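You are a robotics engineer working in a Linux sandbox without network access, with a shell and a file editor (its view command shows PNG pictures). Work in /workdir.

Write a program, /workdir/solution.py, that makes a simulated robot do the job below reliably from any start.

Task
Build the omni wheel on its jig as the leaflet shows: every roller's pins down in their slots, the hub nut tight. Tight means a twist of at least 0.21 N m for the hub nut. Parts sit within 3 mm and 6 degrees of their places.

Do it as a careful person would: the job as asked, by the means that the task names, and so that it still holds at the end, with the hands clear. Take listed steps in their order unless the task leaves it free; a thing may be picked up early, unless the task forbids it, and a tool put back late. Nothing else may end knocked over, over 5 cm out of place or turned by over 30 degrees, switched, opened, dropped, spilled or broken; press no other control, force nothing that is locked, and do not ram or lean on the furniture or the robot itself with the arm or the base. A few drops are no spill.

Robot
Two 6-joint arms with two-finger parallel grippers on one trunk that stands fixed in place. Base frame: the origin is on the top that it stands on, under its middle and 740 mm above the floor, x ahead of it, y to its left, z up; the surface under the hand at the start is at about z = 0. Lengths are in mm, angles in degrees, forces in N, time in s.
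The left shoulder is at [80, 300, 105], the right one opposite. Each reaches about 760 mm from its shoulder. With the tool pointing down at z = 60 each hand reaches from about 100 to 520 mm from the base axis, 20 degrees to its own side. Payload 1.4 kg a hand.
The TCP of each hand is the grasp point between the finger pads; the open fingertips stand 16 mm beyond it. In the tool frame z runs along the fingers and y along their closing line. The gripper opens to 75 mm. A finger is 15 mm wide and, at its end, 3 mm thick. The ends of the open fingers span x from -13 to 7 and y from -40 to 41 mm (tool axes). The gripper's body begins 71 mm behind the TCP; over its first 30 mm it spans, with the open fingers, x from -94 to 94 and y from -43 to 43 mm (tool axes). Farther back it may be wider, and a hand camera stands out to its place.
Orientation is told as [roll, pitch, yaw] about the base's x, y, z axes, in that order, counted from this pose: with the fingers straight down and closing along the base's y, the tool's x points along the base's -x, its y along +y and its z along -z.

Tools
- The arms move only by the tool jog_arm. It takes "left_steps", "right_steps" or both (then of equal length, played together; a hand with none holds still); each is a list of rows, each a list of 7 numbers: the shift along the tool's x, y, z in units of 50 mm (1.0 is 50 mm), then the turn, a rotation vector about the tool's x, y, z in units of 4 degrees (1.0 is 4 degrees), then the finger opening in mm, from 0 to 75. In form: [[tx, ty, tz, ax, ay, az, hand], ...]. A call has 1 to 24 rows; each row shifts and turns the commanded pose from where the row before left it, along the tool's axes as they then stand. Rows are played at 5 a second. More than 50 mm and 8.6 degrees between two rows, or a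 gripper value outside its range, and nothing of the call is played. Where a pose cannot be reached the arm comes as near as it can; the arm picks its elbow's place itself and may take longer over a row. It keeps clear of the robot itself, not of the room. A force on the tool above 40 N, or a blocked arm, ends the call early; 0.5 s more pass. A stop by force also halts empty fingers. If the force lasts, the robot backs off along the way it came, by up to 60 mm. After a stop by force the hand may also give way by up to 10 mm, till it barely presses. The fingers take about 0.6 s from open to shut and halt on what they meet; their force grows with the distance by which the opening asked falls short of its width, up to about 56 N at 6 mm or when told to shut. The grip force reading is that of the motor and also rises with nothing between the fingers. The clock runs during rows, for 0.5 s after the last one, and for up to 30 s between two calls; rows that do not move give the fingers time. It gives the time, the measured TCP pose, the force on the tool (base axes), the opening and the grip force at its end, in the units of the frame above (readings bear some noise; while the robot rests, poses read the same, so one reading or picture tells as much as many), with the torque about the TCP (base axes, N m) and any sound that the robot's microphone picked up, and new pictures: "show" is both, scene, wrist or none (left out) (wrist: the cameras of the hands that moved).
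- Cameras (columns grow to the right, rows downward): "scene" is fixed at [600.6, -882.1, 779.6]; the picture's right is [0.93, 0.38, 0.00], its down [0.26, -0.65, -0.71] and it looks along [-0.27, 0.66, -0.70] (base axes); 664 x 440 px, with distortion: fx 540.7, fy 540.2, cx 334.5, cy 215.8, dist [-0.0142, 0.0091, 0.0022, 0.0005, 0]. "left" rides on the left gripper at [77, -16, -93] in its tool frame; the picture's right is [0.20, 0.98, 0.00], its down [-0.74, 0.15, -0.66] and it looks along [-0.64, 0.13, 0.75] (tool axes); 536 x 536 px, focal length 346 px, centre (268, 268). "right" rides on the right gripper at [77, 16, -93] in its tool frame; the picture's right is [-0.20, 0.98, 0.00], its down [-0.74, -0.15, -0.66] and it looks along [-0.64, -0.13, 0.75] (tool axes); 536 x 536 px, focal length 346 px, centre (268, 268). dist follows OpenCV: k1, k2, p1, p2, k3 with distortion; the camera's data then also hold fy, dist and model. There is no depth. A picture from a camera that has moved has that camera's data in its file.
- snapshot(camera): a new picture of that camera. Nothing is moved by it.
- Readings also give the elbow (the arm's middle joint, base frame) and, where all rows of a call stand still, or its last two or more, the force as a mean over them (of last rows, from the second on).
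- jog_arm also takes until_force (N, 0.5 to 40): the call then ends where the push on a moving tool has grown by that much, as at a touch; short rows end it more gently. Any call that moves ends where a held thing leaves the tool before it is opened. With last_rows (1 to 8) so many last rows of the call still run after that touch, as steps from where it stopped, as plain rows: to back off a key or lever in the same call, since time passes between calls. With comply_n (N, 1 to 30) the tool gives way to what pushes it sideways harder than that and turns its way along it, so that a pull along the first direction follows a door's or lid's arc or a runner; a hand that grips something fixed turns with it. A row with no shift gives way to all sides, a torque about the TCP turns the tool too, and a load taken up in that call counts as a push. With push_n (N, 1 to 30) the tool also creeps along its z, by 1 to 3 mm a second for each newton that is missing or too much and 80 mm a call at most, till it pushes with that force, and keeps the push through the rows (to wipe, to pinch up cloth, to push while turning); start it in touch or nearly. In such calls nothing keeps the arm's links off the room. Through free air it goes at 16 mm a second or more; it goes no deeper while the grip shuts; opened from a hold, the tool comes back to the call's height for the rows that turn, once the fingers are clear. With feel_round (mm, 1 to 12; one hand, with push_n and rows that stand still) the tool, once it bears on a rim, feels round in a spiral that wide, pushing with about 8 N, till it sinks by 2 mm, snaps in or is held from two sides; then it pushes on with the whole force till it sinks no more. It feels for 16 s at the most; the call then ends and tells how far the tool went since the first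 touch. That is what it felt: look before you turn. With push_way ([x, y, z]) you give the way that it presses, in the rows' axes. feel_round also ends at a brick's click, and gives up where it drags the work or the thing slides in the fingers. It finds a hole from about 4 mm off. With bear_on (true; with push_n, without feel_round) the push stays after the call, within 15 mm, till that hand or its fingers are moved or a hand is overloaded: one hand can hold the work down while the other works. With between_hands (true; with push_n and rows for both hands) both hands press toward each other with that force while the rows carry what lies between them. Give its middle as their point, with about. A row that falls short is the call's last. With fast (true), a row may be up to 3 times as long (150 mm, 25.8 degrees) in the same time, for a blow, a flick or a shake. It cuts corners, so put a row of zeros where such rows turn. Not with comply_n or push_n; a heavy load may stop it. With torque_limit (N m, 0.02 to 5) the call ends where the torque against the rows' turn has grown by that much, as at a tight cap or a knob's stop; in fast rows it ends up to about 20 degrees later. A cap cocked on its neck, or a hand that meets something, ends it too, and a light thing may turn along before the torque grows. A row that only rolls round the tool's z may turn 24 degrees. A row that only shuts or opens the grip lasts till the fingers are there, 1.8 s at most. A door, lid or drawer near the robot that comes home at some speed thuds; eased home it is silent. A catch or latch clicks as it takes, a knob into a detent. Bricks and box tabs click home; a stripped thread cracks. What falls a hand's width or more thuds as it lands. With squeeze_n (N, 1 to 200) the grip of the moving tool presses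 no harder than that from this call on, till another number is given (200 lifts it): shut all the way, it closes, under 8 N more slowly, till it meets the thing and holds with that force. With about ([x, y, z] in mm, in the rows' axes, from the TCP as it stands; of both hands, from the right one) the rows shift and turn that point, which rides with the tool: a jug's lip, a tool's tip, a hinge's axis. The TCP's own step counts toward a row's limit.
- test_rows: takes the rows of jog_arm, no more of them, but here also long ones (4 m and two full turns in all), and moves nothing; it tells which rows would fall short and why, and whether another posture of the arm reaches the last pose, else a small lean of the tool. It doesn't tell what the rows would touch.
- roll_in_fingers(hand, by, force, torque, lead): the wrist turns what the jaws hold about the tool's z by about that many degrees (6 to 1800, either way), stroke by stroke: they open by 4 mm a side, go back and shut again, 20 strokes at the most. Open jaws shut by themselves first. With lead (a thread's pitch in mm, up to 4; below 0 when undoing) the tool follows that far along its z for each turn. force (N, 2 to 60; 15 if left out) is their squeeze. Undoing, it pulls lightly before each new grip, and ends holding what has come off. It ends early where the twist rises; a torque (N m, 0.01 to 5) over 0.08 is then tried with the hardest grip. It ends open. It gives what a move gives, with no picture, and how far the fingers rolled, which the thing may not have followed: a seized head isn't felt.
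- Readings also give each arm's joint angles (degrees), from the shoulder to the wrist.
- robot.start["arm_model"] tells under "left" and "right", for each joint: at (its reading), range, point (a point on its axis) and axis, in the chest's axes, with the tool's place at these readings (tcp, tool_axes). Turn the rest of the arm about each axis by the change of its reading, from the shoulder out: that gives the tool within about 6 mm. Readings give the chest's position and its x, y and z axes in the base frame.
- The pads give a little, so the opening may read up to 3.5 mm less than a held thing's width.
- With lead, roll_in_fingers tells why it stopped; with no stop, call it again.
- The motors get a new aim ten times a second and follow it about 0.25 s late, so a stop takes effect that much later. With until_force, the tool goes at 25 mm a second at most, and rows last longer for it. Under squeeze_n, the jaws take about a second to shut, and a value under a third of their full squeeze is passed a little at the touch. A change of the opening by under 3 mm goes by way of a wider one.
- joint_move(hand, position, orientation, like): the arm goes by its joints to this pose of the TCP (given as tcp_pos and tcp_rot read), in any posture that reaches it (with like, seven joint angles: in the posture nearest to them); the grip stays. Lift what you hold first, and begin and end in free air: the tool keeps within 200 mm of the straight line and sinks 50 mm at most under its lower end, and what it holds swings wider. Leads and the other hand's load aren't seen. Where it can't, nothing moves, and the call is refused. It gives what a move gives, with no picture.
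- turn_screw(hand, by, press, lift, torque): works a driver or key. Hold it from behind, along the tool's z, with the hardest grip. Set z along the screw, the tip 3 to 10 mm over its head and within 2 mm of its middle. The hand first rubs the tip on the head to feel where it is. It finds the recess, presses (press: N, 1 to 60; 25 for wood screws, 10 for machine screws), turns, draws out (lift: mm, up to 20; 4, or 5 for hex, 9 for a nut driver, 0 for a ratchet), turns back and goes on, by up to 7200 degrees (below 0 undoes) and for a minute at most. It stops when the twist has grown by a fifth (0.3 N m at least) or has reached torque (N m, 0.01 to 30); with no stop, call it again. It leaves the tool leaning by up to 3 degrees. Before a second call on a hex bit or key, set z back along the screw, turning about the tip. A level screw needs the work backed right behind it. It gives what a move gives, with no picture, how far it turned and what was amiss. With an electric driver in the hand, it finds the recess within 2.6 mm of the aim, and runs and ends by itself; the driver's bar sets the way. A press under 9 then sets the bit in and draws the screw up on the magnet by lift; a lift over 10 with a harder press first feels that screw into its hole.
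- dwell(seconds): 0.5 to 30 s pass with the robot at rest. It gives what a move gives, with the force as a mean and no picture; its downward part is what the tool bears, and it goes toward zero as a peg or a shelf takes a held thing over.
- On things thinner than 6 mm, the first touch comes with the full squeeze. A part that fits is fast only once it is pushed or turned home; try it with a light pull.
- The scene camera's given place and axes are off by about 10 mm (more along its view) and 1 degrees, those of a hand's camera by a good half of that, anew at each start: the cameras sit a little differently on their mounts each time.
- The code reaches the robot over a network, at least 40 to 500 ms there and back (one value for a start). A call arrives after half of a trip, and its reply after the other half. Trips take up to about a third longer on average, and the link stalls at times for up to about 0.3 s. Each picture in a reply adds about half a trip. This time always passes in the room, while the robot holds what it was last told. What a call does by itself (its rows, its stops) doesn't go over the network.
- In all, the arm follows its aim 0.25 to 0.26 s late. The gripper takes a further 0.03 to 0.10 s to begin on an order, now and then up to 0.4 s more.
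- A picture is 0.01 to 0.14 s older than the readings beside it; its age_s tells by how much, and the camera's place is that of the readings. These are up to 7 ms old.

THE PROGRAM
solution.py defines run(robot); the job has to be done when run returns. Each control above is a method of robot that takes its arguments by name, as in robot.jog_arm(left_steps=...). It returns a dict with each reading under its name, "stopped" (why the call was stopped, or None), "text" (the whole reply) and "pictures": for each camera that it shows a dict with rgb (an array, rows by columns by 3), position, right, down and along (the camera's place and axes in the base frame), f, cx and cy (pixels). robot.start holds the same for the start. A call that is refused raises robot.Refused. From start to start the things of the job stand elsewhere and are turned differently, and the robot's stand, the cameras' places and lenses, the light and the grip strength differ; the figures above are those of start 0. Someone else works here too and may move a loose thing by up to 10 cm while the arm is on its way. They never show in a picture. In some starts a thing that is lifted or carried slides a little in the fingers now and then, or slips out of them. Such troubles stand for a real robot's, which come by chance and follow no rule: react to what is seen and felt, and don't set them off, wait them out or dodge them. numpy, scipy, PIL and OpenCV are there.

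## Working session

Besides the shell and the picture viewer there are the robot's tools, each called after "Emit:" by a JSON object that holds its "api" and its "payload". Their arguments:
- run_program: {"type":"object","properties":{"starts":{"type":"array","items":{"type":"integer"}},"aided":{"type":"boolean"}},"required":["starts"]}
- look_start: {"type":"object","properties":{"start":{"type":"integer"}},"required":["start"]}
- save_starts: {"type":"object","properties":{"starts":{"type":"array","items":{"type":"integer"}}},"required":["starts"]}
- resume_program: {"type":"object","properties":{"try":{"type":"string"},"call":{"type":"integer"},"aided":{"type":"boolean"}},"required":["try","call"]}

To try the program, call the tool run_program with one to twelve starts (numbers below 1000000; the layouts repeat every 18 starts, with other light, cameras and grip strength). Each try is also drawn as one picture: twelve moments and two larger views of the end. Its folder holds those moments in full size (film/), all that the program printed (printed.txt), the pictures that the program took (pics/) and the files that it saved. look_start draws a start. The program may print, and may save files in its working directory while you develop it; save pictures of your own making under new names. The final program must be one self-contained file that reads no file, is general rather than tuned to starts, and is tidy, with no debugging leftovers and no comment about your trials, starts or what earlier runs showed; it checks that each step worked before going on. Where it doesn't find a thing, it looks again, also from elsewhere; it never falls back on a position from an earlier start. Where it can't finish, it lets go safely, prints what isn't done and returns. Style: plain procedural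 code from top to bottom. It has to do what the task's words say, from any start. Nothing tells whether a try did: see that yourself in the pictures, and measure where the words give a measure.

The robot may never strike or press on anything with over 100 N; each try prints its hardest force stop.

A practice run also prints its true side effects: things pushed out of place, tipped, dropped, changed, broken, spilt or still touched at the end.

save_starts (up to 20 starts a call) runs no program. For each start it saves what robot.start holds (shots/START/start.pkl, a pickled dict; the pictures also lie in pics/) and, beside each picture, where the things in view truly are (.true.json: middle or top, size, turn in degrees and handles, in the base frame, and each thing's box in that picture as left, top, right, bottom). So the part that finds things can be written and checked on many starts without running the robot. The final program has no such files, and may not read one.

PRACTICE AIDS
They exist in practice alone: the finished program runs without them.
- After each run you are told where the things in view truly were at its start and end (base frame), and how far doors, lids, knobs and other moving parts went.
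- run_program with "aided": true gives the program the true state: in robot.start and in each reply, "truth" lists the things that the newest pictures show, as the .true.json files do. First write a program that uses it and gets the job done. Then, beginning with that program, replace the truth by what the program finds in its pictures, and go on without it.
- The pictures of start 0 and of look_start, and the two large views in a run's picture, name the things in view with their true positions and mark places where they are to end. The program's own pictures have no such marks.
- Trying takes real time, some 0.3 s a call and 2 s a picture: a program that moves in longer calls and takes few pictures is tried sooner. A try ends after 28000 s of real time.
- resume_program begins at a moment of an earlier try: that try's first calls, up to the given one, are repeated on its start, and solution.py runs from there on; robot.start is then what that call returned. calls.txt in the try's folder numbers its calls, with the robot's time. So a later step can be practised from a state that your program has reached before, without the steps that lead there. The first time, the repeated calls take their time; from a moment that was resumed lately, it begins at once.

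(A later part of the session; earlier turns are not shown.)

View /workdir/w/a.png

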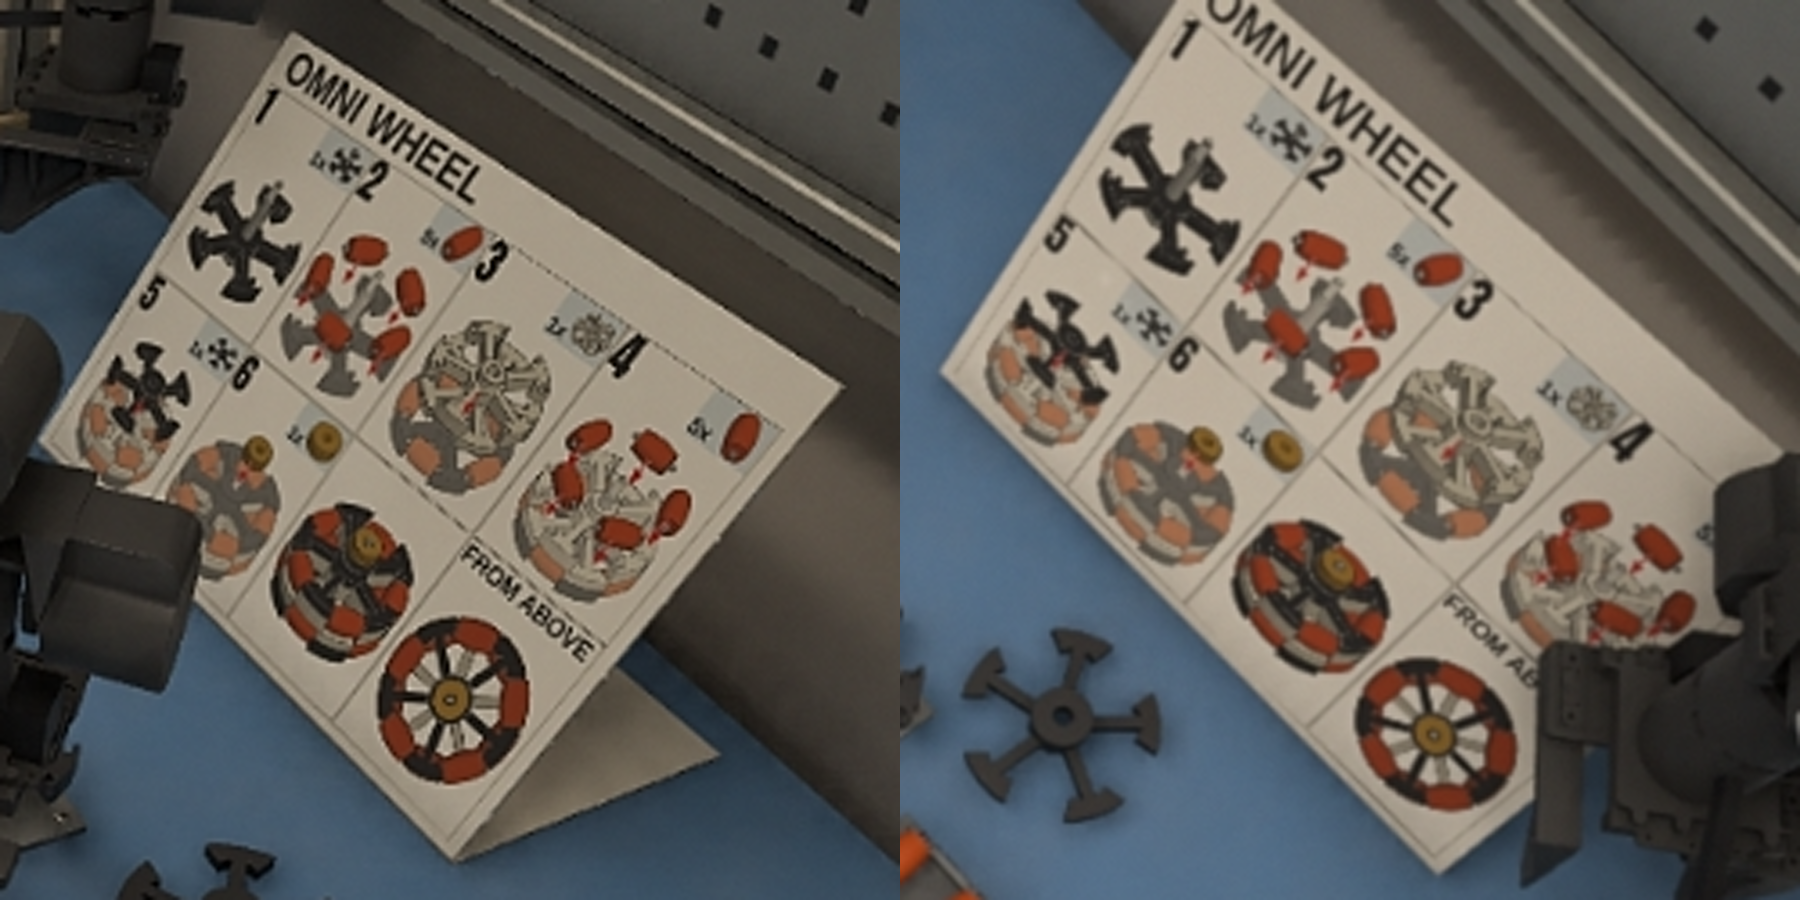

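```bash
cd /workdir; cat > w/xlib.py <<'E'
import numpy as np, pickle, time
from scipy.spatial.transform import Rotation as Rot
R0=np.diag([-1.,1,-1])
def rpy2R(r): return Rot.from_euler('xyz',r,degrees=True).as_matrix()@R0
def R2rpy(R): return Rot.from_matrix(R@R0).as_euler('xyz',degrees=True)
LOG=[]
def keep(tag,r):
    LOG.append((tag,r))
    return r
def dump(): pickle.dump(LOG,open('log.pkl','wb'))
def brief(r,h):
    return f"t={r['time']} p={r[h+'_tcp_pos']} r={r[h+'_tcp_rot']} F={r[h+'_wrist_force']} o={r[h+'_opening']} q={r[h+'_joint angles']} stop={r['stopped']}"
CMD={}
def rows_to(p0,Ra,p1,Rb,grip,step=30,ang=6):
    rv=Rot.from_matrix(Ra.T@Rb).as_rotvec()
    n=int(max(1,np.ceil(np.linalg.norm(p1-p0)/step),np.ceil(np.degrees(np.linalg.norm(rv))/ang)))
    rows=[];R=Ra
    for i in range(n):
        rows.append(list(R.T@(p1-p0)/n/50)+list(np.degrees(rv)/n/4)+[grip])
        R=R@Rot.from_rotvec(rv/n).as_matrix()
    return [[float(x) for x in r] for r in rows]
def goto(robot,h,p,R,grip=75,step=30,ang=6,**kw):
    p=np.array(p,float)
    rows=rows_to(*CMD[h],p,R,grip,step,ang)
    for i in range(0,len(rows),24):
        r=robot.jog_arm(**{h+'_steps':rows[i:i+24]},**kw)
    CMD[h]=(p,R)
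    return r
def init(robot):
    for h in ('left','right'):
        CMD[h]=(np.array(robot.start[h+'_tcp_pos']),rpy2R(robot.start[h+'_tcp_rot']))
CAMP={'left':np.array([77,-16,-93.]),'right':np.array([77,16,-93.])}
CAMA={'left':np.array([-.64,.13,.75]),'right':np.array([-.64,-.13,.75])}
def viewpose(h,target,rpy,dist,up=0.0):
    R=rpy2R(rpy)
    a=CAMA[h]+up*np.array([.74,0,.66]); a/=np.linalg.norm(a)
    return np.array(target)-R@(CAMP[h]+a*dist),R
E
cat > w/x1.py <<'E'
def run(robot):
    init(robot)
    print([m for m in dir(robot) if not m.startswith('_')])
    h='right'
    r=robot.jog_arm(right_steps=[[0,0,-1,0,0,0,75],[0,0,-1,0,0,0,75]]); print(r['text']); print(r.keys())
    CMD[h]=(CMD[h][0]-CMD[h][1][:,2]*100,CMD[h][1])
    print(robot.test_rows(right_steps=[[-6,0,0,0,0,0,75]]))
    r=robot.joint_move(hand=h,position=[350,-200,200],orientation=[0,0,0]); print(r['text'])
    CMD[h]=(np.array([350,-200,200.]),rpy2R([0,0,0]))
    hub=[416,-147,60]
    for k,(tg,rpy,dist,up) in enumerate([(hub,[0,0,0],200,.35),(hub,[0,0,40],200,.35),(hub,[0,0,90],200,.35),(hub,[0,0,-40],200,.35),(hub,[0,20,20],210,.35),(hub,[0,-25,20],170,.35),
          ([311,-1,16],[0,0,50],200,.35),([311,-1,16],[0,0,50],150,.35),([311,-1,16],[0,20,50],160,.35),([311,-1,16],[0,0,0],150,.35),
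          ([311,-1,16],[0,0,0],260,.35),([575,-194,10],[0,-15,10],260,.35),([575,-194,10],[0,-20,10],140,.35),([614,-293,8],[0,-25,0],130,.35),
          ([463,-328,16],[0,0,-32],130,.35),([463,-328,16],[0,0,58],130,.35),([463,-328,16],[0,20,-32],150,.35)]):
        p,R=viewpose(h,tg,rpy,dist,up)
        goto(robot,h,[CMD[h][0][0],CMD[h][0][1],max(CMD[h][0][2],160)],CMD[h][1])
        goto(robot,h,[p[0],p[1],max(p[2],160)],R)
        r=goto(robot,h,p,R)
        print(k,np.round(p,1),rpy,brief(r,h))
        r=keep(k,robot.snapshot(camera=h))
        if k==0: print(r.keys(),r['text'],r.get('truth'))
        print('   ',brief(r,h) if 'time' in r and h+'_tcp_pos' in r else '')
    goto(robot,h,[350,-300,200],rpy2R([0,0,0]))
    dump()
E
cat w/xlib.py w/x1.py > solution.py
```

```text
(no output)
```

Emit:
{"api": "run_program", "payload": {"starts": [0], "aided": true}}

```text
start 0: the program crashed; ended at 1 s after 3 calls; force stops 0; side effects: none; picture: runs/002_start0/film.png
truly, at the start (base frame, mm): middle spoke plate middle [311.0, -1.0, 16.0], turned 127.0 degrees; cover plate middle [575.0, -194.0, 10.0], turned -48.0 degrees; roller middle [183.0, -127.0, 16.0], turned -47.0 degrees; roller middle [215.0, -161.0, 16.0], turned -47.0 degrees; roller middle [246.0, -195.0, 16.0], turned -47.0 degrees; roller middle [277.0, -229.0, 16.0], turned -47.0 degrees; roller middle [308.0, -262.0, 16.0], turned -47.0 degrees; roller middle [463.0, -328.0, 16.0], turned -32.0 degrees; roller middle [502.0, -352.0, 16.0], turned -32.0 degrees; roller middle [541.0, -376.0, 16.0], turned -32.0 degrees; roller middle [580.0, -400.0, 16.0], turned -32.0 degrees; roller middle [619.0, -425.0, 16.0], turned -32.0 degrees; hub nut middle [614.0,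 -293.0, 8.0], turned 165.0 degrees; wheel hub middle [416.0, -147.0, 72.0], turned -45.0 degrees; roller holder middle [541.0, -376.0, 9.0], turned -32.0 degrees; roller holder middle [246.0, -195.0, 9.0], turned -47.0 degrees
truly, at the end (base frame, mm): middle spoke plate middle [311.0, -1.0, 16.0], turned 127.0 degrees; cover plate middle [575.0, -194.0, 10.0], turned -48.0 degrees; roller middle [183.0, -127.0, 16.0], turned -47.0 degrees; roller middle [215.0, -161.0, 16.0], turned -47.0 degrees; roller middle [246.0, -195.0, 16.0], turned -47.0 degrees; roller middle [277.0, -229.0, 16.0], turned -47.0 degrees; roller middle [308.0, -262.0, 16.0], turned -47.0 degrees; roller middle [463.0, -328.0, 16.0], turned -32.0 degrees; roller middle [502.0, -352.0, 16.0], turned -32.0 degrees; roller middle [541.0, -376.0, 16.0], turned -32.0 degrees; roller middle [580.0, -400.0, 16.0], turned -32.0 degrees; roller middle [619.0, -425.0, 16.0], turned -32.0 degrees; hub nut middle [614.0, -293.0, 8.0], turned 165.0 degrees; wheel hub middle [416.0, -147.0, 72.0], turned -45.0 degrees; roller holder middle [541.0, -376.0, 9.0], turned -32.0 degrees; roller holder middle [246.0, -195.0, 9.0], turned -47.0 degrees
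3.0, -127.0, 16.0], 'size': [22.0, 22.0, 44.0], 'yaw': -47.0, 'tilt': 90, 'foot_top_z': [5.0, 27.0]}, {'name': 'roller', 'centre': [215.0, -161.0, 16.0], 'size': [22.0, 22.0, 44.0], 'yaw': -47.0, 'tilt': 90, 'foot_top_z': [5.0, 27.0]}, {'name': 'roller', 'centre': [246.0, -195.0, 16.0], 'size': [22.0, 22.0, 44.0], 'yaw': -47.0, 'tilt': 90, 'foot_top_z': [5.0, 27.0]}, {'name': 'roller', 'centre': [277.0, -229.0, 16.0], 'size': [22.0, 22.0, 44.0], 'yaw': -47.0, 'tilt': 90, 'foot_top_z': [5.0, 27.0]}, {'name': 'roller', 'centre': [308.0, -262.0, 16.0], 'size': [22.0, 22.0, 44.0], 'yaw': -47.0, 'tilt': 90, 'foot_top_z': [5.0, 27.0]}, {'name': 'roller', 'centre': [463.0, -328.0, 16.0], 'size': [22.0, 22.0, 44.0], 'yaw': -32.0, 'tilt': 90, 'foot_top_z': [5.0, 27.0]}, {'name': 'roller', 'centre': [502.0, -352.0, 16.0], 'size': [22.0, 22.0, 44.0], 'yaw': -32.0, 'tilt': 90, 'foot_top_z': [5.0, 27.0]}, {'name': 'roller', 'centre': [541.0, -376.0, 16.0], 'size': [22.0, 22.0, 44.0], 'yaw': -32.0, 'tilt': 90, 'foot_top_z': [5.0, 27.0]}, {'name': 'roller', 'centre': [580.0, -400.0, 16.0], 'size': [22.0, 22.0, 44.0], 'yaw': -32.0, 'tilt': 90, 'foot_top_z': [5.0, 27.0]}, {'name': 'roller', 'centre': [619.0, -425.0, 16.0], 'size': [22.0, 22.0, 44.0], 'yaw': -32.0, 'tilt': 90, 'foot_top_z': [5.0, 27.0]}, {'name': 'hub nut', 'centre': [614.0, -293.0, 8.0], 'size': [30.0, 30.0, 15.0], 'yaw': 165.0, 'tilt': 0, 'foot_top_z': [0.0, 15.0]}, {'name': 'wheel hub', 'centre': [416.0, -147.0, 72.0], 'size': [115.0, 117.0, 88.0], 'yaw': -45.0, 'tilt': 0, 'foot_top_z': [28.0, 116.0]}, {'name': 'roller holder', 'centre': [541.0, -376.0, 9.0], 'size': [224.0, 52.0, 18.0], 'yaw': -32.0, 'tilt': 0, 'foot_top_z': [0.0, 18.0]}, {'name': 'roller holder', 'centre': [246.0, -195.0, 9.0], 'size': [224.0, 52.0,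 18.0], 'yaw': -47.0, 'tilt': 0, 'foot_top_z': [0.0, 18.0]}], 'pictures': {}}
Traceback (most recent call last):
  File "solution.py", line 45, in run
    r=robot.joint_move(hand=h,position=[350,-200,200],orientation=[0,0,0]); print(r['text'])
Refused: it found no way there; nothing moved
```

```bash
cd /workdir; ls runs/002_start0; cut -c1-900 runs/002_start0/printed.txt | head -30; cat runs/002_start0/calls.txt | cut -c1-200
```

```text
calls.txt
film
film.png
pics
printed.txt
solution.py
['Refused', 'start']
time: 0.8
left_tcp_pos: [304.4, 295.5, 128.2]
left_tcp_rot: [-0.5, 0.4, -0.1]
left_wrist_force: [0.2, -0.1, 0.3]
left_torque: [-0.01, -0.02, 0.01]
left_opening: 74.8
left_finger_force: 0.0
left_joint angles: [0.6, 3.8, 0.0, 100.0, 76.6, 89.5, 0.5]
left_elbow: [98.4, 299.1, 369.8]
right_tcp_pos: [395.5, -295.0, 150.0]
right_tcp_rot: [0.4, 0.7, 0.0]
right_wrist_force: [-1.6, -0.2, -0.8]
right_torque: [0.03, -0.02, 0.01]
right_opening: 74.8
right_finger_force: 0.1
right_joint angles: [0.6, 25.7, 0.0, 67.4, 87.6, 89.6, 0.6]
right_elbow: [190.4, -299.4, 343.8]
right hand out of reach, approached as far as the arm can: row 1 (row 1: joint 4 at its end (1 is at the shoulder); short by 26.0 mm and 0.0 degrees)
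right joints allow a turn about the tool's z of: [120.0, -120.0]
chest position: [0.0, -0.2, 105.1]
chest axes: [[1.0, 0.0, 0.0], [0.0, 1.0, 0.0], [0.0, 0.0, 1.0]]
dict_keys(['stopped', 'text', 'time', 'left_tcp_pos', 'left_tcp_rot', 'left_wrist_force', 'left_torque', 'left_opening', 'left_finger_force', 'left_joint angles', 'left_elbow', 'right_tcp_pos', 'right_tcp_rot', 'right_wrist_force', 'right_torque', 'right_opening', 'right_finger_force', 'right_joint angles', 'right_elbow', 'right hand out of reach, approached as far as the arm can', "right joints allow a turn about the tool's z of", 'chest position', 'chest axes', 'truth', 'pictures'])
{'stopped': None, 'text': 'right hand would fall short: row 1 (row 1: joint 4 at its end (1 is at the shoulder); short by 295.0 mm and 0.0 degrees; no clear posture reaches the last pose from here)', 'right hand would fall short': 'row 1 (row 1: joint 4 at its end (1 is at the shoulder); short by 295.0 mm and 0.0 degrees; no clear posture reaches the last pose from here)', 'truth': [{'name': 'middle spoke plate', 'centre': [311.0, -1.0, 16.0], 'size': [118.0, 117.0, 32.0], 'yaw': 127.0, 'tilt': 0, 'foot_top_z': [0.0, 32.0]}, {'name': 'cover plate', 'centre': [575.0, -194.0, 10.0], 'size': [115.0, 117.0, 20.0], 'yaw': -48.0, 'tilt': 0, 'foot_top_z': [0.0, 20.0]}, {'name': 'roller', 'centre': [183.0, -127.0, 16.0], 'size': [22.0, 22.0, 44.0], 'yaw': -47.0, 'tilt': 90, 'foot_top_z': [5.0, 27.0]}, {'name': 'roller', 'centre': [215.0, -161.0, 16.0], 'size': [22.0, 22.0, 44.0], 'yaw': -47.0, '
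Traceback (most recent call last):
  File "solution.py", line 45, in run
1 0.8 s jog_arm
2 1.0 s test_rows
```

```bash
cd /workdir; cat > w/kin.py <<'E'
import numpy as np
from scipy.spatial.transform import Rotation as Rot
J=[0,1,3,4,5,6]
def rodr(v):
    t=np.linalg.norm(v)
    if t<1e-12: return np.eye(3)
    k=v/t;K=np.array([[0,-k[2],k[1]],[k[2],0,-k[0]],[-k[1],k[0],0]])
    return np.eye(3)+np.sin(t)*K+(1-np.cos(t))*K@K
def mkarm(start,h):
    m=start['arm_model'][h]; c=np.array(start['chest position'])
    ax=np.array(m['axis'])[J]; ax/=np.linalg.norm(ax,axis=1)[:,None]
    U,_,Vt=np.linalg.svd(np.array(m['tool_axes']).T)
    return dict(at=np.array(m['at'])[J],rng=np.array(m['range'])[J],pt=np.array(m['point'])[J]+c,ax=ax,tcp=np.array(m['tcp'])+c,R=U@Vt)
def fk(A,q,full=False):
    R=np.eye(3);t=np.zeros(3);P=[];X=[]
    for i in range(6):
        P.append(R@A['pt'][i]+t);X.append(R@A['ax'][i])
        Ri=rodr(A['ax'][i]*np.radians(q[i]-A['at'][i]))
        t=t+R@(A['pt'][i]-Ri@A['pt'][i]);R=R@Ri
    if full: return R@A['tcp']+t,R@A['R'],np.array(P),np.array(X)
    return R@A['tcp']+t,R@A['R']
def ik(A,p,R,q0=None,it=40):
    q=np.array(A['at'] if q0 is None else q0,float)
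    for _ in range(it):
        pp,RR,P,X=fk(A,q,True)
        e=np.r_[p-pp,200*Rot.from_matrix(R@RR.T).as_rotvec()]
        if np.linalg.norm(e)<.05: break
        Jm=np.vstack([np.cross(X,pp-P).T,200*X.T])
        dq=np.degrees(np.linalg.solve(Jm.T@Jm+20*np.eye(6),Jm.T@e))
        q+=dq*min(1,25/np.abs(dq).max())
        q[2]=max(q[2],0)
    return q,np.linalg.norm(e),np.minimum(q-A['rng'][:,0],A['rng'][:,1]-q)
E
cat > w/t1.py <<'E'
import sys;sys.path.insert(0,'w')
from kin import *;from xlib import *
for s in (0,1,7):
  st=pickle.load(open(f'shots/{s}/start.pkl','rb'))
  for h in ('left','right'):
    A=mkarm(st,h);p,R,P,X=fk(A,[0,0,0,0,90,0],True)
    print(s,h,np.round(p,1),np.round(R,3).tolist(),np.round(P,1).tolist(),np.round(X,3).tolist())
st=pickle.load(open('shots/0/start.pkl','rb'));A=mkarm(st,'right')
print(fk(A,[0.6, 25.7, 67.4, 87.6, 89.6, 0.6]))
for pit in (20,10,0,-10,-20,-30,-45,-60,-75):
    out=[]
    for r in range(100,760,40):
        ok=[z for z in range(0,420,10) if (lambda a:a[1]<.5 and a[2].min()>1)(ik(A,np.array([60+r,-300,z]),rpy2R([0,pit,0])))]
        out.append(f"{r}:{ok[0]}-{ok[-1]}" if ok else '')
    print(pit,' '.join(out))
E
python3 w/t1.py
```

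```text
0 left [ 64.  299.8 854.4] [[1.0, 0.0, 0.0], [-0.0, 1.0, 0.0], [-0.0, -0.0, 1.0]] [[60.0, 299.8, 64.2], [80.0, 299.8, 105.1], [80.0, 299.8, 369.1], [20.0, 299.7, 614.0], [-19.5, 299.8, 688.1], [19.9, 299.8, 723.3]] [[0.0, 0.0, -1.0], [0.0, 1.0, 0.0], [0.0, 1.0, 0.0], [0.0, 1.0, 0.0], [-1.0, 0.0, 0.0], [-0.0, -0.0, -1.0]]
0 right [  63.9 -300.2  854.4] [[1.0, 0.0, -0.0], [-0.0, 1.0, -0.0], [0.0, 0.0, 1.0]] [[60.0, -300.2, 64.2], [80.0, -300.2, 105.1], [79.9, -300.1, 369.1], [19.9, -300.1, 614.1], [-19.6, -300.2, 688.1], [19.9, -300.2, 723.4]] [[0.0, 0.0, 1.0], [0.0, 1.0, 0.0], [0.0, 1.0, -0.0], [0.0, 1.0, -0.0], [1.0, -0.0, -0.0], [-0.0, -0.0, 1.0]]
1 left [ 63.9 300.  854.2] [[1.0, 0.0, -0.0], [-0.0, 1.0, -0.0], [0.0, 0.0, 1.0]] [[59.9, 300.0, 64.0], [79.9, 300.0, 104.9], [79.8, 300.0, 368.9], [19.8, 300.0, 614.0], [-19.7, 300.0, 687.9], [19.8, 300.0, 723.3]] [[0.0, 0.0, -1.0], [0.0, 1.0, 0.0], [0.0, 1.0, -0.0], [0.0, 1.0, 0.0], [-1.0, 0.0, -0.0], [0.0, 0.0, -1.0]]
1 right [  64.  -300.   854.2] [[1.0, 0.0, 0.0], [-0.0, 1.0, 0.0], [-0.0, -0.0, 1.0]] [[59.9, -300.0, 64.0], [79.9, -300.0, 104.9], [79.9, -300.0, 368.9], [19.9, -300.0, 614.0], [-19.5, -300.0, 687.9], [19.9, -300.0, 723.2]] [[0.0, 0.0, 1.0], [-0.0, 1.0, 0.0], [-0.0, 1.0, -0.0], [-0.0, 1.0, 0.0], [1.0, 0.0, 0.0], [0.0, 0.0, 1.0]]
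7 left [ 64.  300.1 854.5] [[1.0, -0.0, -0.0], [0.0, 1.0, -0.0], [0.0, 0.0, 1.0]] [[60.0, 300.1, 64.2], [80.0, 300.1, 105.1], [79.9, 300.1, 369.2], [20.0, 300.0, 614.2], [-19.5, 300.1, 688.1], [20.0, 300.1, 723.4]] [[0.0, 0.0, -1.0], [-0.0, 1.0, 0.0], [-0.0, 1.0, 0.0], [-0.0, 1.0, -0.0], [-1.0, -0.0, -0.0], [0.0, 0.0, -1.0]]
7 right [  64.  -299.9  854.4] [[1.0, -0.0, -0.0], [0.0, 1.0, 0.0], [0.0, -0.0, 1.0]] [[60.0, -299.9, 64.2], [80.0, -299.8, 105.1], [80.0, -299.8, 369.2], [20.1, -299.8, 614.1], [-19.5, -299.9, 688.1], [20.0, -299.9, 723.4]] [[0.0, 0.0, 1.0], [0.0, 1.0, 0.0], [0.0, 1.0, -0.0], [0.0, 1.0, 0.0], [1.0, -0.0, 0.0], [-0.0, 0.0, 1.0]]
(array([ 395.36892788, -295.11095518,  149.97987587]), array([[-9.99925206e-01,  1.47165472e-04, -1.22294831e-02],
       [ 6.39529226e-05,  9.99976848e-01,  6.80436979e-03],
       [ 1.22302013e-02,  6.80307875e-03, -9.99902065e-01]]))
20 100:0-110 140:0-110 180:0-110 220:0-100 260:0-90 300:0-60 340:0-30          
10 100:0-120 140:0-130 180:0-140 220:0-140 260:0-130 300:0-110 340:0-90 380:0-50 420:0-0        
0 100:0-140 140:0-160 180:0-170 220:0-170 260:0-170 300:0-160 340:0-140 380:0-120 420:0-80 460:0-20       
-10 100:0-160 140:0-180 180:0-200 220:0-210 260:0-210 300:0-210 340:0-190 380:0-180 420:0-150 460:0-110 500:0-40      
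-20 100:0-180 140:0-210 180:0-230 220:0-250 260:0-250 300:0-250 340:0-240 380:0-230 420:0-210 460:0-180 500:0-130 540:0-50     
-30 100:0-210 140:0-250 180:0-270 220:0-290 260:0-300 300:0-300 340:0-290 380:0-280 420:0-270 460:0-240 500:0-200 540:0-140 580:0-70    
-45 100:70-280 140:0-320 180:0-340 220:0-360 260:0-370 300:0-370 340:0-370 380:0-360 420:0-340 460:0-320 500:0-290 540:0-250 580:0-200 620:0-130 660:0-30  
-60 100:160-360 140:120-400 180:50-410 220:40-410 260:20-410 300:0-410 340:0-410 380:0-410 420:0-410 460:0-390 500:0-370 540:0-340 580:0-300 620:0-250 660:0-190 700:0-90 
-75 100:240-410 140:210-410 180:170-410 220:90-410 260:90-410 300:70-410 340:0-410 380:0-410 420:0-410 460:0-410 500:0-410 540:0-410 580:0-390 620:0-350 660:0-300 700:0-230 740:0-130
```

```bash
cd /workdir; cat >> w/xlib.py <<'E'
BASE={'left':np.array([60,300.]),'right':np.array([60,-300.])}
def oriented(h,xy,tilt,roll,side=0):
    d=np.array(xy[:2])-BASE[h]; az=np.degrees(np.arctan2(d[1],d[0]))
    return rpy2R([side,-tilt,az])@Rot.from_euler('z',-roll,degrees=True).as_matrix()
def viewpose2(h,target,tilt,roll,dist,up=.35,side=0):
    R=oriented(h,target,tilt,roll,side)
    a=CAMA[h]+up*np.array([.74,0,.66]); a/=np.linalg.norm(a)
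    for _ in range(3):
        p=np.array(target)-R@(CAMP[h]+a*dist)
        R=oriented(h,p,tilt,roll,side)
    return np.array(target)-R@(CAMP[h]+a*dist),R
E
cat > w/x1.py <<'E'
hub=[416,-147,60];mid=[311,-1,16];cov=[575,-194,10];nut=[614,-293,8];rol=[463,-328,16];rol2=[308,-262,16]
V=[(hub,0,0,190,.45),(hub,10,60,200,.4),(hub,15,110,200,.4),(hub,10,-60,200,.4),(hub,15,-110,200,.4),(hub,30,0,190,.35),(hub,15,110,165,.4,-20),(hub,15,-110,165,.4,20),
   (mid,0,0,170,.45),(mid,10,90,170,.4),(mid,10,-90,170,.4),(mid,30,0,160,.3),
   (cov,15,0,170,.45),(cov,25,110,170,.4),(cov,45,0,170,.3),(nut,30,0,130,.2),(nut,35,110,140,.2),
   (rol,0,0,135,.2),(rol,0,-32,135,.2),(rol,0,58,135,.2),(rol2,-20,0,150,.3)]
def run(robot):
    init(robot)
    h='right'
    for k,v in enumerate(V):
        p,R=viewpose2(h,*v)
        goto(robot,h,[CMD[h][0][0],CMD[h][0][1],max(CMD[h][0][2],140)],oriented(h,CMD[h][0],25,0) if 0 else CMD[h][1])
        goto(robot,h,[CMD[h][0][0],CMD[h][0][1],170],oriented(h,CMD[h][0],35,0))
        goto(robot,h,[p[0],p[1],170],oriented(h,p,35,0))
        goto(robot,h,[p[0],p[1],max(p[2],140)],oriented(h,p,max(25,v[1]),v[2]))
        r=goto(robot,h,p,R)
        print(k,np.round(p,1),np.round(R2rpy(R),1),brief(r,h),[x for x in r if 'reach' in x])
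        r=keep(k,robot.snapshot(camera=h))
        if k==0: print(r.keys(),r['text'])
    goto(robot,h,[350,-300,180],rpy2R([0,-25,0]))
    keep('scene',robot.snapshot(camera='scene'))
    dump()
E
cat w/xlib.py w/x1.py > solution.py; cat > w/t2.py <<'E'
import sys;sys.path.insert(0,'w');sys.path.insert(0,'.')
from kin import *;from solution import *
st=pickle.load(open('shots/0/start.pkl','rb'));A=mkarm(st,'right')
for k,v in enumerate(V):
    p,R=viewpose2('right',*v);q,e,m=ik(A,p,R);print(k,np.round(p),np.round(q),round(e,1),m.min().round())
E
python3 w/t2.py
```

```text
0 [ 435. -131.  148.] [ 24.  61.   5. 114.  90.   0.] 3.1 -26.0
1 [ 394. -140.  154.] [ 32.  18.  77.  75.  91. -54.] 0.0 13.0
2 [ 379. -153.  149.] [  33.    1.  101.   63.   92. -102.] 0.0 16.0
3 [ 416. -155.  156.] [16. 22. 71. 77. 89. 54.] 0.0 11.0
4 [ 401. -169.  153.] [ 13.   4.  97.  64.  88. 103.] 0.0 15.0
5 [ 382. -154.  136.] [ 24.  -0. 105.  46.  90.   0.] 0.0 42.0
6 [ 374. -123.  106.] [ 47.  10. 106.  56. 113. -92.] 0.0 26.0
7 [ 412. -194.  107.] [ -0.  11. 104.  56.  67.  92.] 0.0 26.0
8 [327.  24.  85.] [51. 48. 46. 86. 90.  0.] 0.0 2.0
9 [283.  -0.  81.] [ 61.  15.  99.  57.  91. -83.] 0.0 31.0
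10 [323. -22.  83.] [40. 16. 96. 57. 89. 83.] 0.0 31.0
11 [298. -10.  68.] [ 51.   7. 113.  30.  90.   0.] 0.0 58.0
12 [ 585. -188.   84.] [12. 60. 25. 79. 90.  0.] 30.4 9.0
13 [ 532. -184.   65.] [  20.   25.   95.   36.   92. -105.] 0.0 13.0
14 [ 538. -197.   60.] [ 12.  21. 104.  10.  90.   0.] 0.0 71.0
15 [ 616. -292.   32.] [ 1. 50. 56. 43. 90.  0.] 0.0 45.0
16 [ 594. -285.   28.] [   7.   32.   98.   15.   93. -105.] 0.0 13.0
17 [ 475. -328.   40.] [-4. 45. 61. 74. 90.  0.] 0.0 14.0
18 [ 473. -334.   40.] [-8. 43. 64. 72. 90. 29.] 0.0 16.0
19 [ 469. -318.   40.] [  2.  38.  73.  69.  90. -53.] 0.0 19.0
20 [ 338. -254.   51.] [ 9. 32. 87. 81. 90.  0.] 0.0 7.0
```

```bash
cd /workdir; sed -i 's/(hub,0,0,190,.45)/(hub,8,0,200,.4)/; s/(cov,15,0,170,.45)/(cov,25,0,170,.45)/; s/(hub,15,110,165,.4,-20),(hub,15,-110,165,.4,20)/(hub,15,110,195,.5,-15),(hub,15,-110,195,.5,15)/' w/x1.py; cat w/xlib.py w/x1.py > solution.py; python3 w/t2.py | sed -n '1p;7,8p;13p'
```

```text
0 [ 413. -140.  156.] [24. 31. 58. 84. 90.  0.] 0.0 4.0
6 [ 358. -124.  138.] [ 46.   4. 103.  62. 108. -94.] 0.0 24.0
7 [ 406. -206.  140.] [  0.   7. 100.  63.  72.  95.] 0.0 23.0
12 [ 572. -190.   85.] [12. 47. 49. 59. 90.  0.] 0.0 29.0
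```

Emit:
{"api": "run_program", "payload": {"starts": [0], "aided": true}}

```text
start 0: the program ran to its end; ended at 205 s after 128 calls; force stops 1, the hardest at 40 N; side effects: none; picture: runs/003_start0/film.png
truly, at the start (base frame, mm): middle spoke plate middle [311.0, -1.0, 16.0], turned 127.0 degrees; cover plate middle [575.0, -194.0, 10.0], turned -48.0 degrees; roller middle [183.0, -127.0, 16.0], turned -47.0 degrees; roller middle [215.0, -161.0, 16.0], turned -47.0 degrees; roller middle [246.0, -195.0, 16.0], turned -47.0 degrees; roller middle [277.0, -229.0, 16.0], turned -47.0 degrees; roller middle [308.0, -262.0, 16.0], turned -47.0 degrees; roller middle [463.0, -328.0, 16.0], turned -32.0 degrees; roller middle [502.0, -352.0, 16.0], turned -32.0 degrees; roller middle [541.0, -376.0, 16.0], turned -32.0 degrees; roller middle [580.0, -400.0, 16.0], turned -32.0 degrees; roller middle [619.0, -425.0, 16.0], turned -32.0 degrees; hub nut middle [614.0, -293.0, 8.0], turned 165.0 degrees; wheel hub middle [416.0, -147.0, 72.0], turned -45.0 degrees; roller holder middle [541.0, -376.0, 9.0], turned -32.0 degrees; roller holder middle [246.0, -195.0, 9.0], turned -47.0 degrees
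truly, at the end (base frame, mm): middle spoke plate middle [313.0, 0.0, 16.0], turned 127.0 degrees; cover plate middle [575.0, -194.0, 10.0], turned -48.0 degrees; roller middle [183.0, -127.0, 16.0], turned -47.0 degrees; roller middle [215.0, -161.0, 16.0], turned -47.0 degrees; roller middle [277.0, -229.0, 16.0], turned -47.0 degrees; roller middle [308.0, -262.0, 16.0], turned -47.0 degrees; roller middle [464.0, -328.0, 16.0], turned -32.0 degrees; roller middle [503.0, -352.0, 16.0], turned -32.0 degrees; roller middle [543.0, -377.0, 16.0], turned -32.0 degrees; roller middle [582.0, -401.0, 16.0], turned -32.0 degrees; roller middle [621.0, -425.0, 16.0], turned -32.0 degrees; hub nut middle [614.0, -293.0, 8.0], turned 165.0 degrees; wheel hub middle [413.0, -157.0, 77.0], turned -44.0 degrees; roller holder middle [246.0, -195.0, 9.0], turned -47.0 degrees; roller holder middle [543.0, -377.0, 9.0], turned -32.0 degrees; leaflet middle [582.0, 113.0, 133.0], turned -42.0 degrees
  85. ] [ 0.   0.  50.6] t=90.6 p=[326.4, 22.4, 87.1] r=[-0.5, -0.6, 50.8] F=[-2.4, -2.8, -0.9] o=74.8 q=[50.6, 46.2, 0.0, 48.3, 84.8, 90.5, -0.2] stop=None []
9 [ 2.832e+02 -2.000e-01  8.100e+01] [-10.    0.  143.3] t=100.3 p=[283.7, 0.1, 49.9] r=[-12.2, 0.3, 143.2] F=[-2.1, -2.2, 6.2] o=74.8 q=[60.9, 14.5, 0.0, 106.8, 46.6, 91.9, -82.5] stop=None []
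10 [322.6 -21.9  82.6] [ 10.    0.  -43.4] t=112.0 p=[322.6, -22.9, 41.2] r=[11.6, 0.1, -43.1] F=[-1.5, -1.5, 2.0] o=74.8 q=[39.3, 17.2, 0.0, 105.2, 46.1, 88.4, 82.6] stop=None []
11 [298.5 -10.   67.7] [  0.  -30.   50.6] t=120.3 p=[299.7, -9.5, 26.1] r=[-0.1, -31.2, 50.1] F=[-0.5, 0.6, 1.0] o=74.8 q=[50.6, 9.5, 0.0, 120.4, 19.0, 90.3, 0.4] stop=None []
12 [ 571.8 -190.5   85. ] [  0.  -25.   12.1] t=128.1 p=[571.4, -188.7, 46.5] r=[0.2, -26.0, 12.4] F=[0.3, 0.3, 0.4] o=74.8 q=[12.2, 44.7, 0.0, 61.5, 47.9, 89.7, -0.2] stop=None []
13 [ 532.3 -184.    65.5] [-23.7   8.3 122.1] t=137.5 p=[549.7, -178.1, 55.0] r=[-29.9, 8.8, 120.7] F=[-1.2, -0.2, 9.5] o=74.8 q=[19.5, 25.7, 0.0, 98.7, 24.6, 91.9, -104.1] stop=None []
14 [ 537.7 -196.8   59.7] [ -0.  -45.   12.2] t=147.0 p=[540.5, -195.0, 40.0] r=[0.3, -46.7, 12.3] F=[-1.3, -1.9, 13.1] o=75.0 q=[12.2, 22.5, 0.0, 107.6, 3.2, 89.6, -0.1] stop=None []
15 [ 616.5 -292.4   32.1] [  0.  -30.    0.8] t=153.9 p=[617.9, -291.8, 15.3] r=[0.1, -31.6, 0.8] F=[-3.7, 0.9, 10.1] o=75.0 q=[0.8, 49.1, 0.0, 62.5, 36.7, 89.9, 0.0] stop=None []
16 [ 593.5 -285.4   28.3] [-33.3  11.3 108.2] t=163.4 p=[596.4, -286.8, 35.3] r=[-35.0, 11.3, 107.3] F=[-1.5, 0.1, 0.0] o=74.8 q=[7.0, 31.3, 0.0, 98.4, 13.9, 93.2, -104.9] stop=stopped in row 4 (right hand): the force on the tool passed its limit at 40 N (the readings are from after the stop); the commanded pose is now the measured one []
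17 [ 474.8 -327.5   39.9] [ 0.   0.  -3.8] t=174.3 p=[475.6, -327.5, 47.1] r=[0.8, -1.6, -4.4] F=[-0.9, 1.1, -0.3] o=74.9 q=[-4.1, 43.5, 0.0, 62.0, 72.9, 89.2, 0.3] stop=None []
18 [ 473.2 -334.    39.9] [  0.    0.  -36.7] t=182.2 p=[476.5, -334.4, 17.8] r=[2.5, -1.6, -37.3] F=[-1.7, -1.3, 1.9] o=74.9 q=[-8.2, 41.8, 0.0, 71.7, 63.9, 88.6, 29.1] stop=None []
19 [ 468.6 -317.6   39.9] [ 0.   0.  55.5] t=191.7 p=[474.6, -318.9, 38.2] r=[-4.1, -2.1, 54.6] F=[-5.0, 1.0, 10.0] o=74.8 q=[2.6, 35.3, 0.0, 77.9, 62.3, 90.9, -52.0] stop=None []
20 [ 337.9 -254.4   50.8] [ 0.  20.   9.3] t=201.8 p=[339.7, -253.6, 27.3] r=[0.9, 17.5, 8.9] F=[-0.7, -1.7, 5.7] o=74.6 q=[8.9, 32.1, 0.0, 91.5, 73.9, 89.1, 0.0] stop=None []
```

```bash
cd /workdir; cut -c1-260 runs/003_start0/printed.txt | head -32; ls runs/003_start0 runs/003_start0/pics | head -20
```

```text
0 [ 412.5 -139.7  155.9] [-0.  -8.  24.5] t=7.5 p=[411.4, -141.3, 157.8] r=[-0.1, -8.4, 24.3] F=[-2.6, -1.4, -1.8] o=74.8 q=[24.4, 29.6, 0.0, 58.6, 83.3, 90.2, 0.1] stop=None []
dict_keys(['stopped', 'text', 'taken', 'truth', 'pictures']) taken
1 [ 394.1 -140.3  153.5] [-8.7 -5.  85.9] t=15.6 p=[391.4, -141.5, 154.5] r=[-9.1, -5.0, 85.7] F=[-1.8, -0.8, -0.4] o=74.8 q=[31.7, 17.4, 0.0, 77.8, 74.6, 91.3, -53.7] stop=None []
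2 [ 379.  -153.4  148.6] [-14.1   5.1 134.1] t=26.2 p=[377.0, -153.6, 149.2] r=[-14.5, 5.2, 133.9] F=[-0.7, 0.0, -1.4] o=74.8 q=[32.9, 0.5, 0.0, 101.5, 62.9, 92.1, -102.0] stop=None []
3 [ 415.9 -155.   155.9] [  8.7  -5.  -38.2] t=37.5 p=[414.2, -155.0, 157.5] r=[9.2, -4.9, -37.8] F=[-2.6, -0.5, -2.0] o=74.8 q=[16.3, 21.2, 0.0, 71.9, 76.6, 88.6, 53.9] stop=None []
4 [ 401.3 -168.9  152.6] [ 14.1   5.1 -88.4] t=48.2 p=[400.1, -169.5, 152.3] r=[14.4, 5.3, -88.2] F=[-1.3, -0.5, -1.0] o=74.8 q=[13.2, 3.8, 0.0, 97.3, 63.8, 87.8, 102.4] stop=None []
5 [ 382.2 -154.3  136.1] [  0.  -30.   24.3] t=56.6 p=[382.3, -155.9, 141.4] r=[-0.3, -30.7, 24.1] F=[-0.3, 0.3, 1.0] o=74.8 q=[24.3, -0.8, 0.0, 104.3, 45.9, 90.4, 0.2] stop=None []
6 [ 358.1 -123.6  137.8] [ -9.6  18.9 137. ] t=65.9 p=[357.7, -125.4, 137.1] r=[-9.8, 18.3, 137.1] F=[-1.4, -0.8, -1.5] o=74.8 q=[46.0, 3.7, 0.0, 104.0, 61.6, 107.9, -94.4] stop=None []
7 [ 405.5 -205.8  139.9] [  9.6  18.9 -91.2] t=79.3 p=[404.3, -205.4, 139.1] r=[9.9, 18.6, -91.4] F=[-1.4, 0.9, -0.8] o=74.8 q=[0.3, 6.0, 0.0, 101.0, 62.0, 72.0, 95.0] stop=None []
8 [326.6  24.4  85. ] [ 0.   0.  50.6] t=90.6 p=[326.4, 22.4, 87.1] r=[-0.5, -0.6, 50.8] F=[-2.4, -2.8, -0.9] o=74.8 q=[50.6, 46.2, 0.0, 48.3, 84.8, 90.5, -0.2] stop=None []
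9 [ 2.832e+02 -2.000e-01  8.100e+01] [-10.    0.  143.3] t=100.3 p=[283.7, 0.1, 49.9] r=[-12.2, 0.3, 143.2] F=[-2.1, -2.2, 6.2] o=74.8 q=[60.9, 14.5, 0.0, 106.8, 46.6, 91.9, -82.5] stop=None []
10 [322.6 -21.9  82.6] [ 10.    0.  -43.4] t=112.0 p=[322.6, -22.9, 41.2] r=[11.6, 0.1, -43.1] F=[-1.5, -1.5, 2.0] o=74.8 q=[39.3, 17.2, 0.0, 105.2, 46.1, 88.4, 82.6] stop=None []
11 [298.5 -10.   67.7] [  0.  -30.   50.6] t=120.3 p=[299.7, -9.5, 26.1] r=[-0.1, -31.2, 50.1] F=[-0.5, 0.6, 1.0] o=74.8 q=[50.6, 9.5, 0.0, 120.4, 19.0, 90.3, 0.4] stop=None []
12 [ 571.8 -190.5   85. ] [  0.  -25.   12.1] t=128.1 p=[571.4, -188.7, 46.5] r=[0.2, -26.0, 12.4] F=[0.3, 0.3, 0.4] o=74.8 q=[12.2, 44.7, 0.0, 61.5, 47.9, 89.7, -0.2] stop=None []
13 [ 532.3 -184.    65.5] [-23.7   8.3 122.1] t=137.5 p=[549.7, -178.1, 55.0] r=[-29.9, 8.8, 120.7] F=[-1.2, -0.2, 9.5] o=74.8 q=[19.5, 25.7, 0.0, 98.7, 24.6, 91.9, -104.1] stop=None []
14 [ 537.7 -196.8   59.7] [ -0.  -45.   12.2] t=147.0 p=[540.5, -195.0, 40.0] r=[0.3, -46.7, 12.3] F=[-1.3, -1.9, 13.1] o=75.0 q=[12.2, 22.5, 0.0, 107.6, 3.2, 89.6, -0.1] stop=None []
15 [ 616.5 -292.4   32.1] [  0.  -30.    0.8] t=153.9 p=[617.9, -291.8, 15.3] r=[0.1, -31.6, 0.8] F=[-3.7, 0.9, 10.1] o=75.0 q=[0.8, 49.1, 0.0, 62.5, 36.7, 89.9, 0.0] stop=None []
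16 [ 593.5 -285.4   28.3] [-33.3  11.3 108.2] t=163.4 p=[596.4, -286.8, 35.3] r=[-35.0, 11.3, 107.3] F=[-1.5, 0.1, 0.0] o=74.8 q=[7.0, 31.3, 0.0, 98.4, 13.9, 93.2, -104.9] stop=stopped in row 4 (right hand): the force on the tool passed its limit at 40 N (the 
17 [ 474.8 -327.5   39.9] [ 0.   0.  -3.8] t=174.3 p=[475.6, -327.5, 47.1] r=[0.8, -1.6, -4.4] F=[-0.9, 1.1, -0.3] o=74.9 q=[-4.1, 43.5, 0.0, 62.0, 72.9, 89.2, 0.3] stop=None []
18 [ 473.2 -334.    39.9] [  0.    0.  -36.7] t=182.2 p=[476.5, -334.4, 17.8] r=[2.5, -1.6, -37.3] F=[-1.7, -1.3, 1.9] o=74.9 q=[-8.2, 41.8, 0.0, 71.7, 63.9, 88.6, 29.1] stop=None []
19 [ 468.6 -317.6   39.9] [ 0.   0.  55.5] t=191.7 p=[474.6, -318.9, 38.2] r=[-4.1, -2.1, 54.6] F=[-5.0, 1.0, 10.0] o=74.8 q=[2.6, 35.3, 0.0, 77.9, 62.3, 90.9, -52.0] stop=None []
20 [ 337.9 -254.4   50.8] [ 0.  20.   9.3] t=201.8 p=[339.7, -253.6, 27.3] r=[0.9, 17.5, 8.9] F=[-0.7, -1.7, 5.7] o=74.6 q=[8.9, 32.1, 0.0, 91.5, 73.9, 89.1, 0.0] stop=None []
runs/003_start0:
calls.txt
film
film.png
log.pkl
pics
printed.txt
solution.py

runs/003_start0/pics:
000_left.json
000_left.png
000_right.json
000_right.png
000_scene.json
000_scene.png
007_right.json
007_right.png
015_right.json
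015_right.png
```

```bash
cd /workdir; cat > w/mont.py <<'E'
import sys,pickle,cv2,numpy as np
def mont(ims,cols,path):
    h=max(i.shape[0] for i in ims);w=max(i.shape[1] for i in ims)
    rows=(len(ims)+cols-1)//cols
    M=np.zeros((rows*h,cols*w,3),np.uint8)
    for k,i in enumerate(ims): M[k//cols*h:k//cols*h+i.shape[0],k%cols*w:k%cols*w+i.shape[1]]=i
    cv2.imwrite(path,M)
def gam(im,g=.6): return (255*(im/255.)**g).astype(np.uint8)
if __name__=='__main__':
    L=pickle.load(open(sys.argv[1],'rb'))
    idx=eval(sys.argv[2]);ims=[]
    for k in idx:
        im=gam(list(L[k][1]['pictures'].values())[0]['rgb'][...,::-1].copy());cv2.putText(im,str(L[k][0]),(5,22),0,.8,(0,255,255),2);ims.append(im)
    mont(ims,int(sys.argv[3]),'w/a.png')
E
python3 w/mont.py runs/003_start0/log.pkl "range(9)" 3
```

```text
(no output)
```

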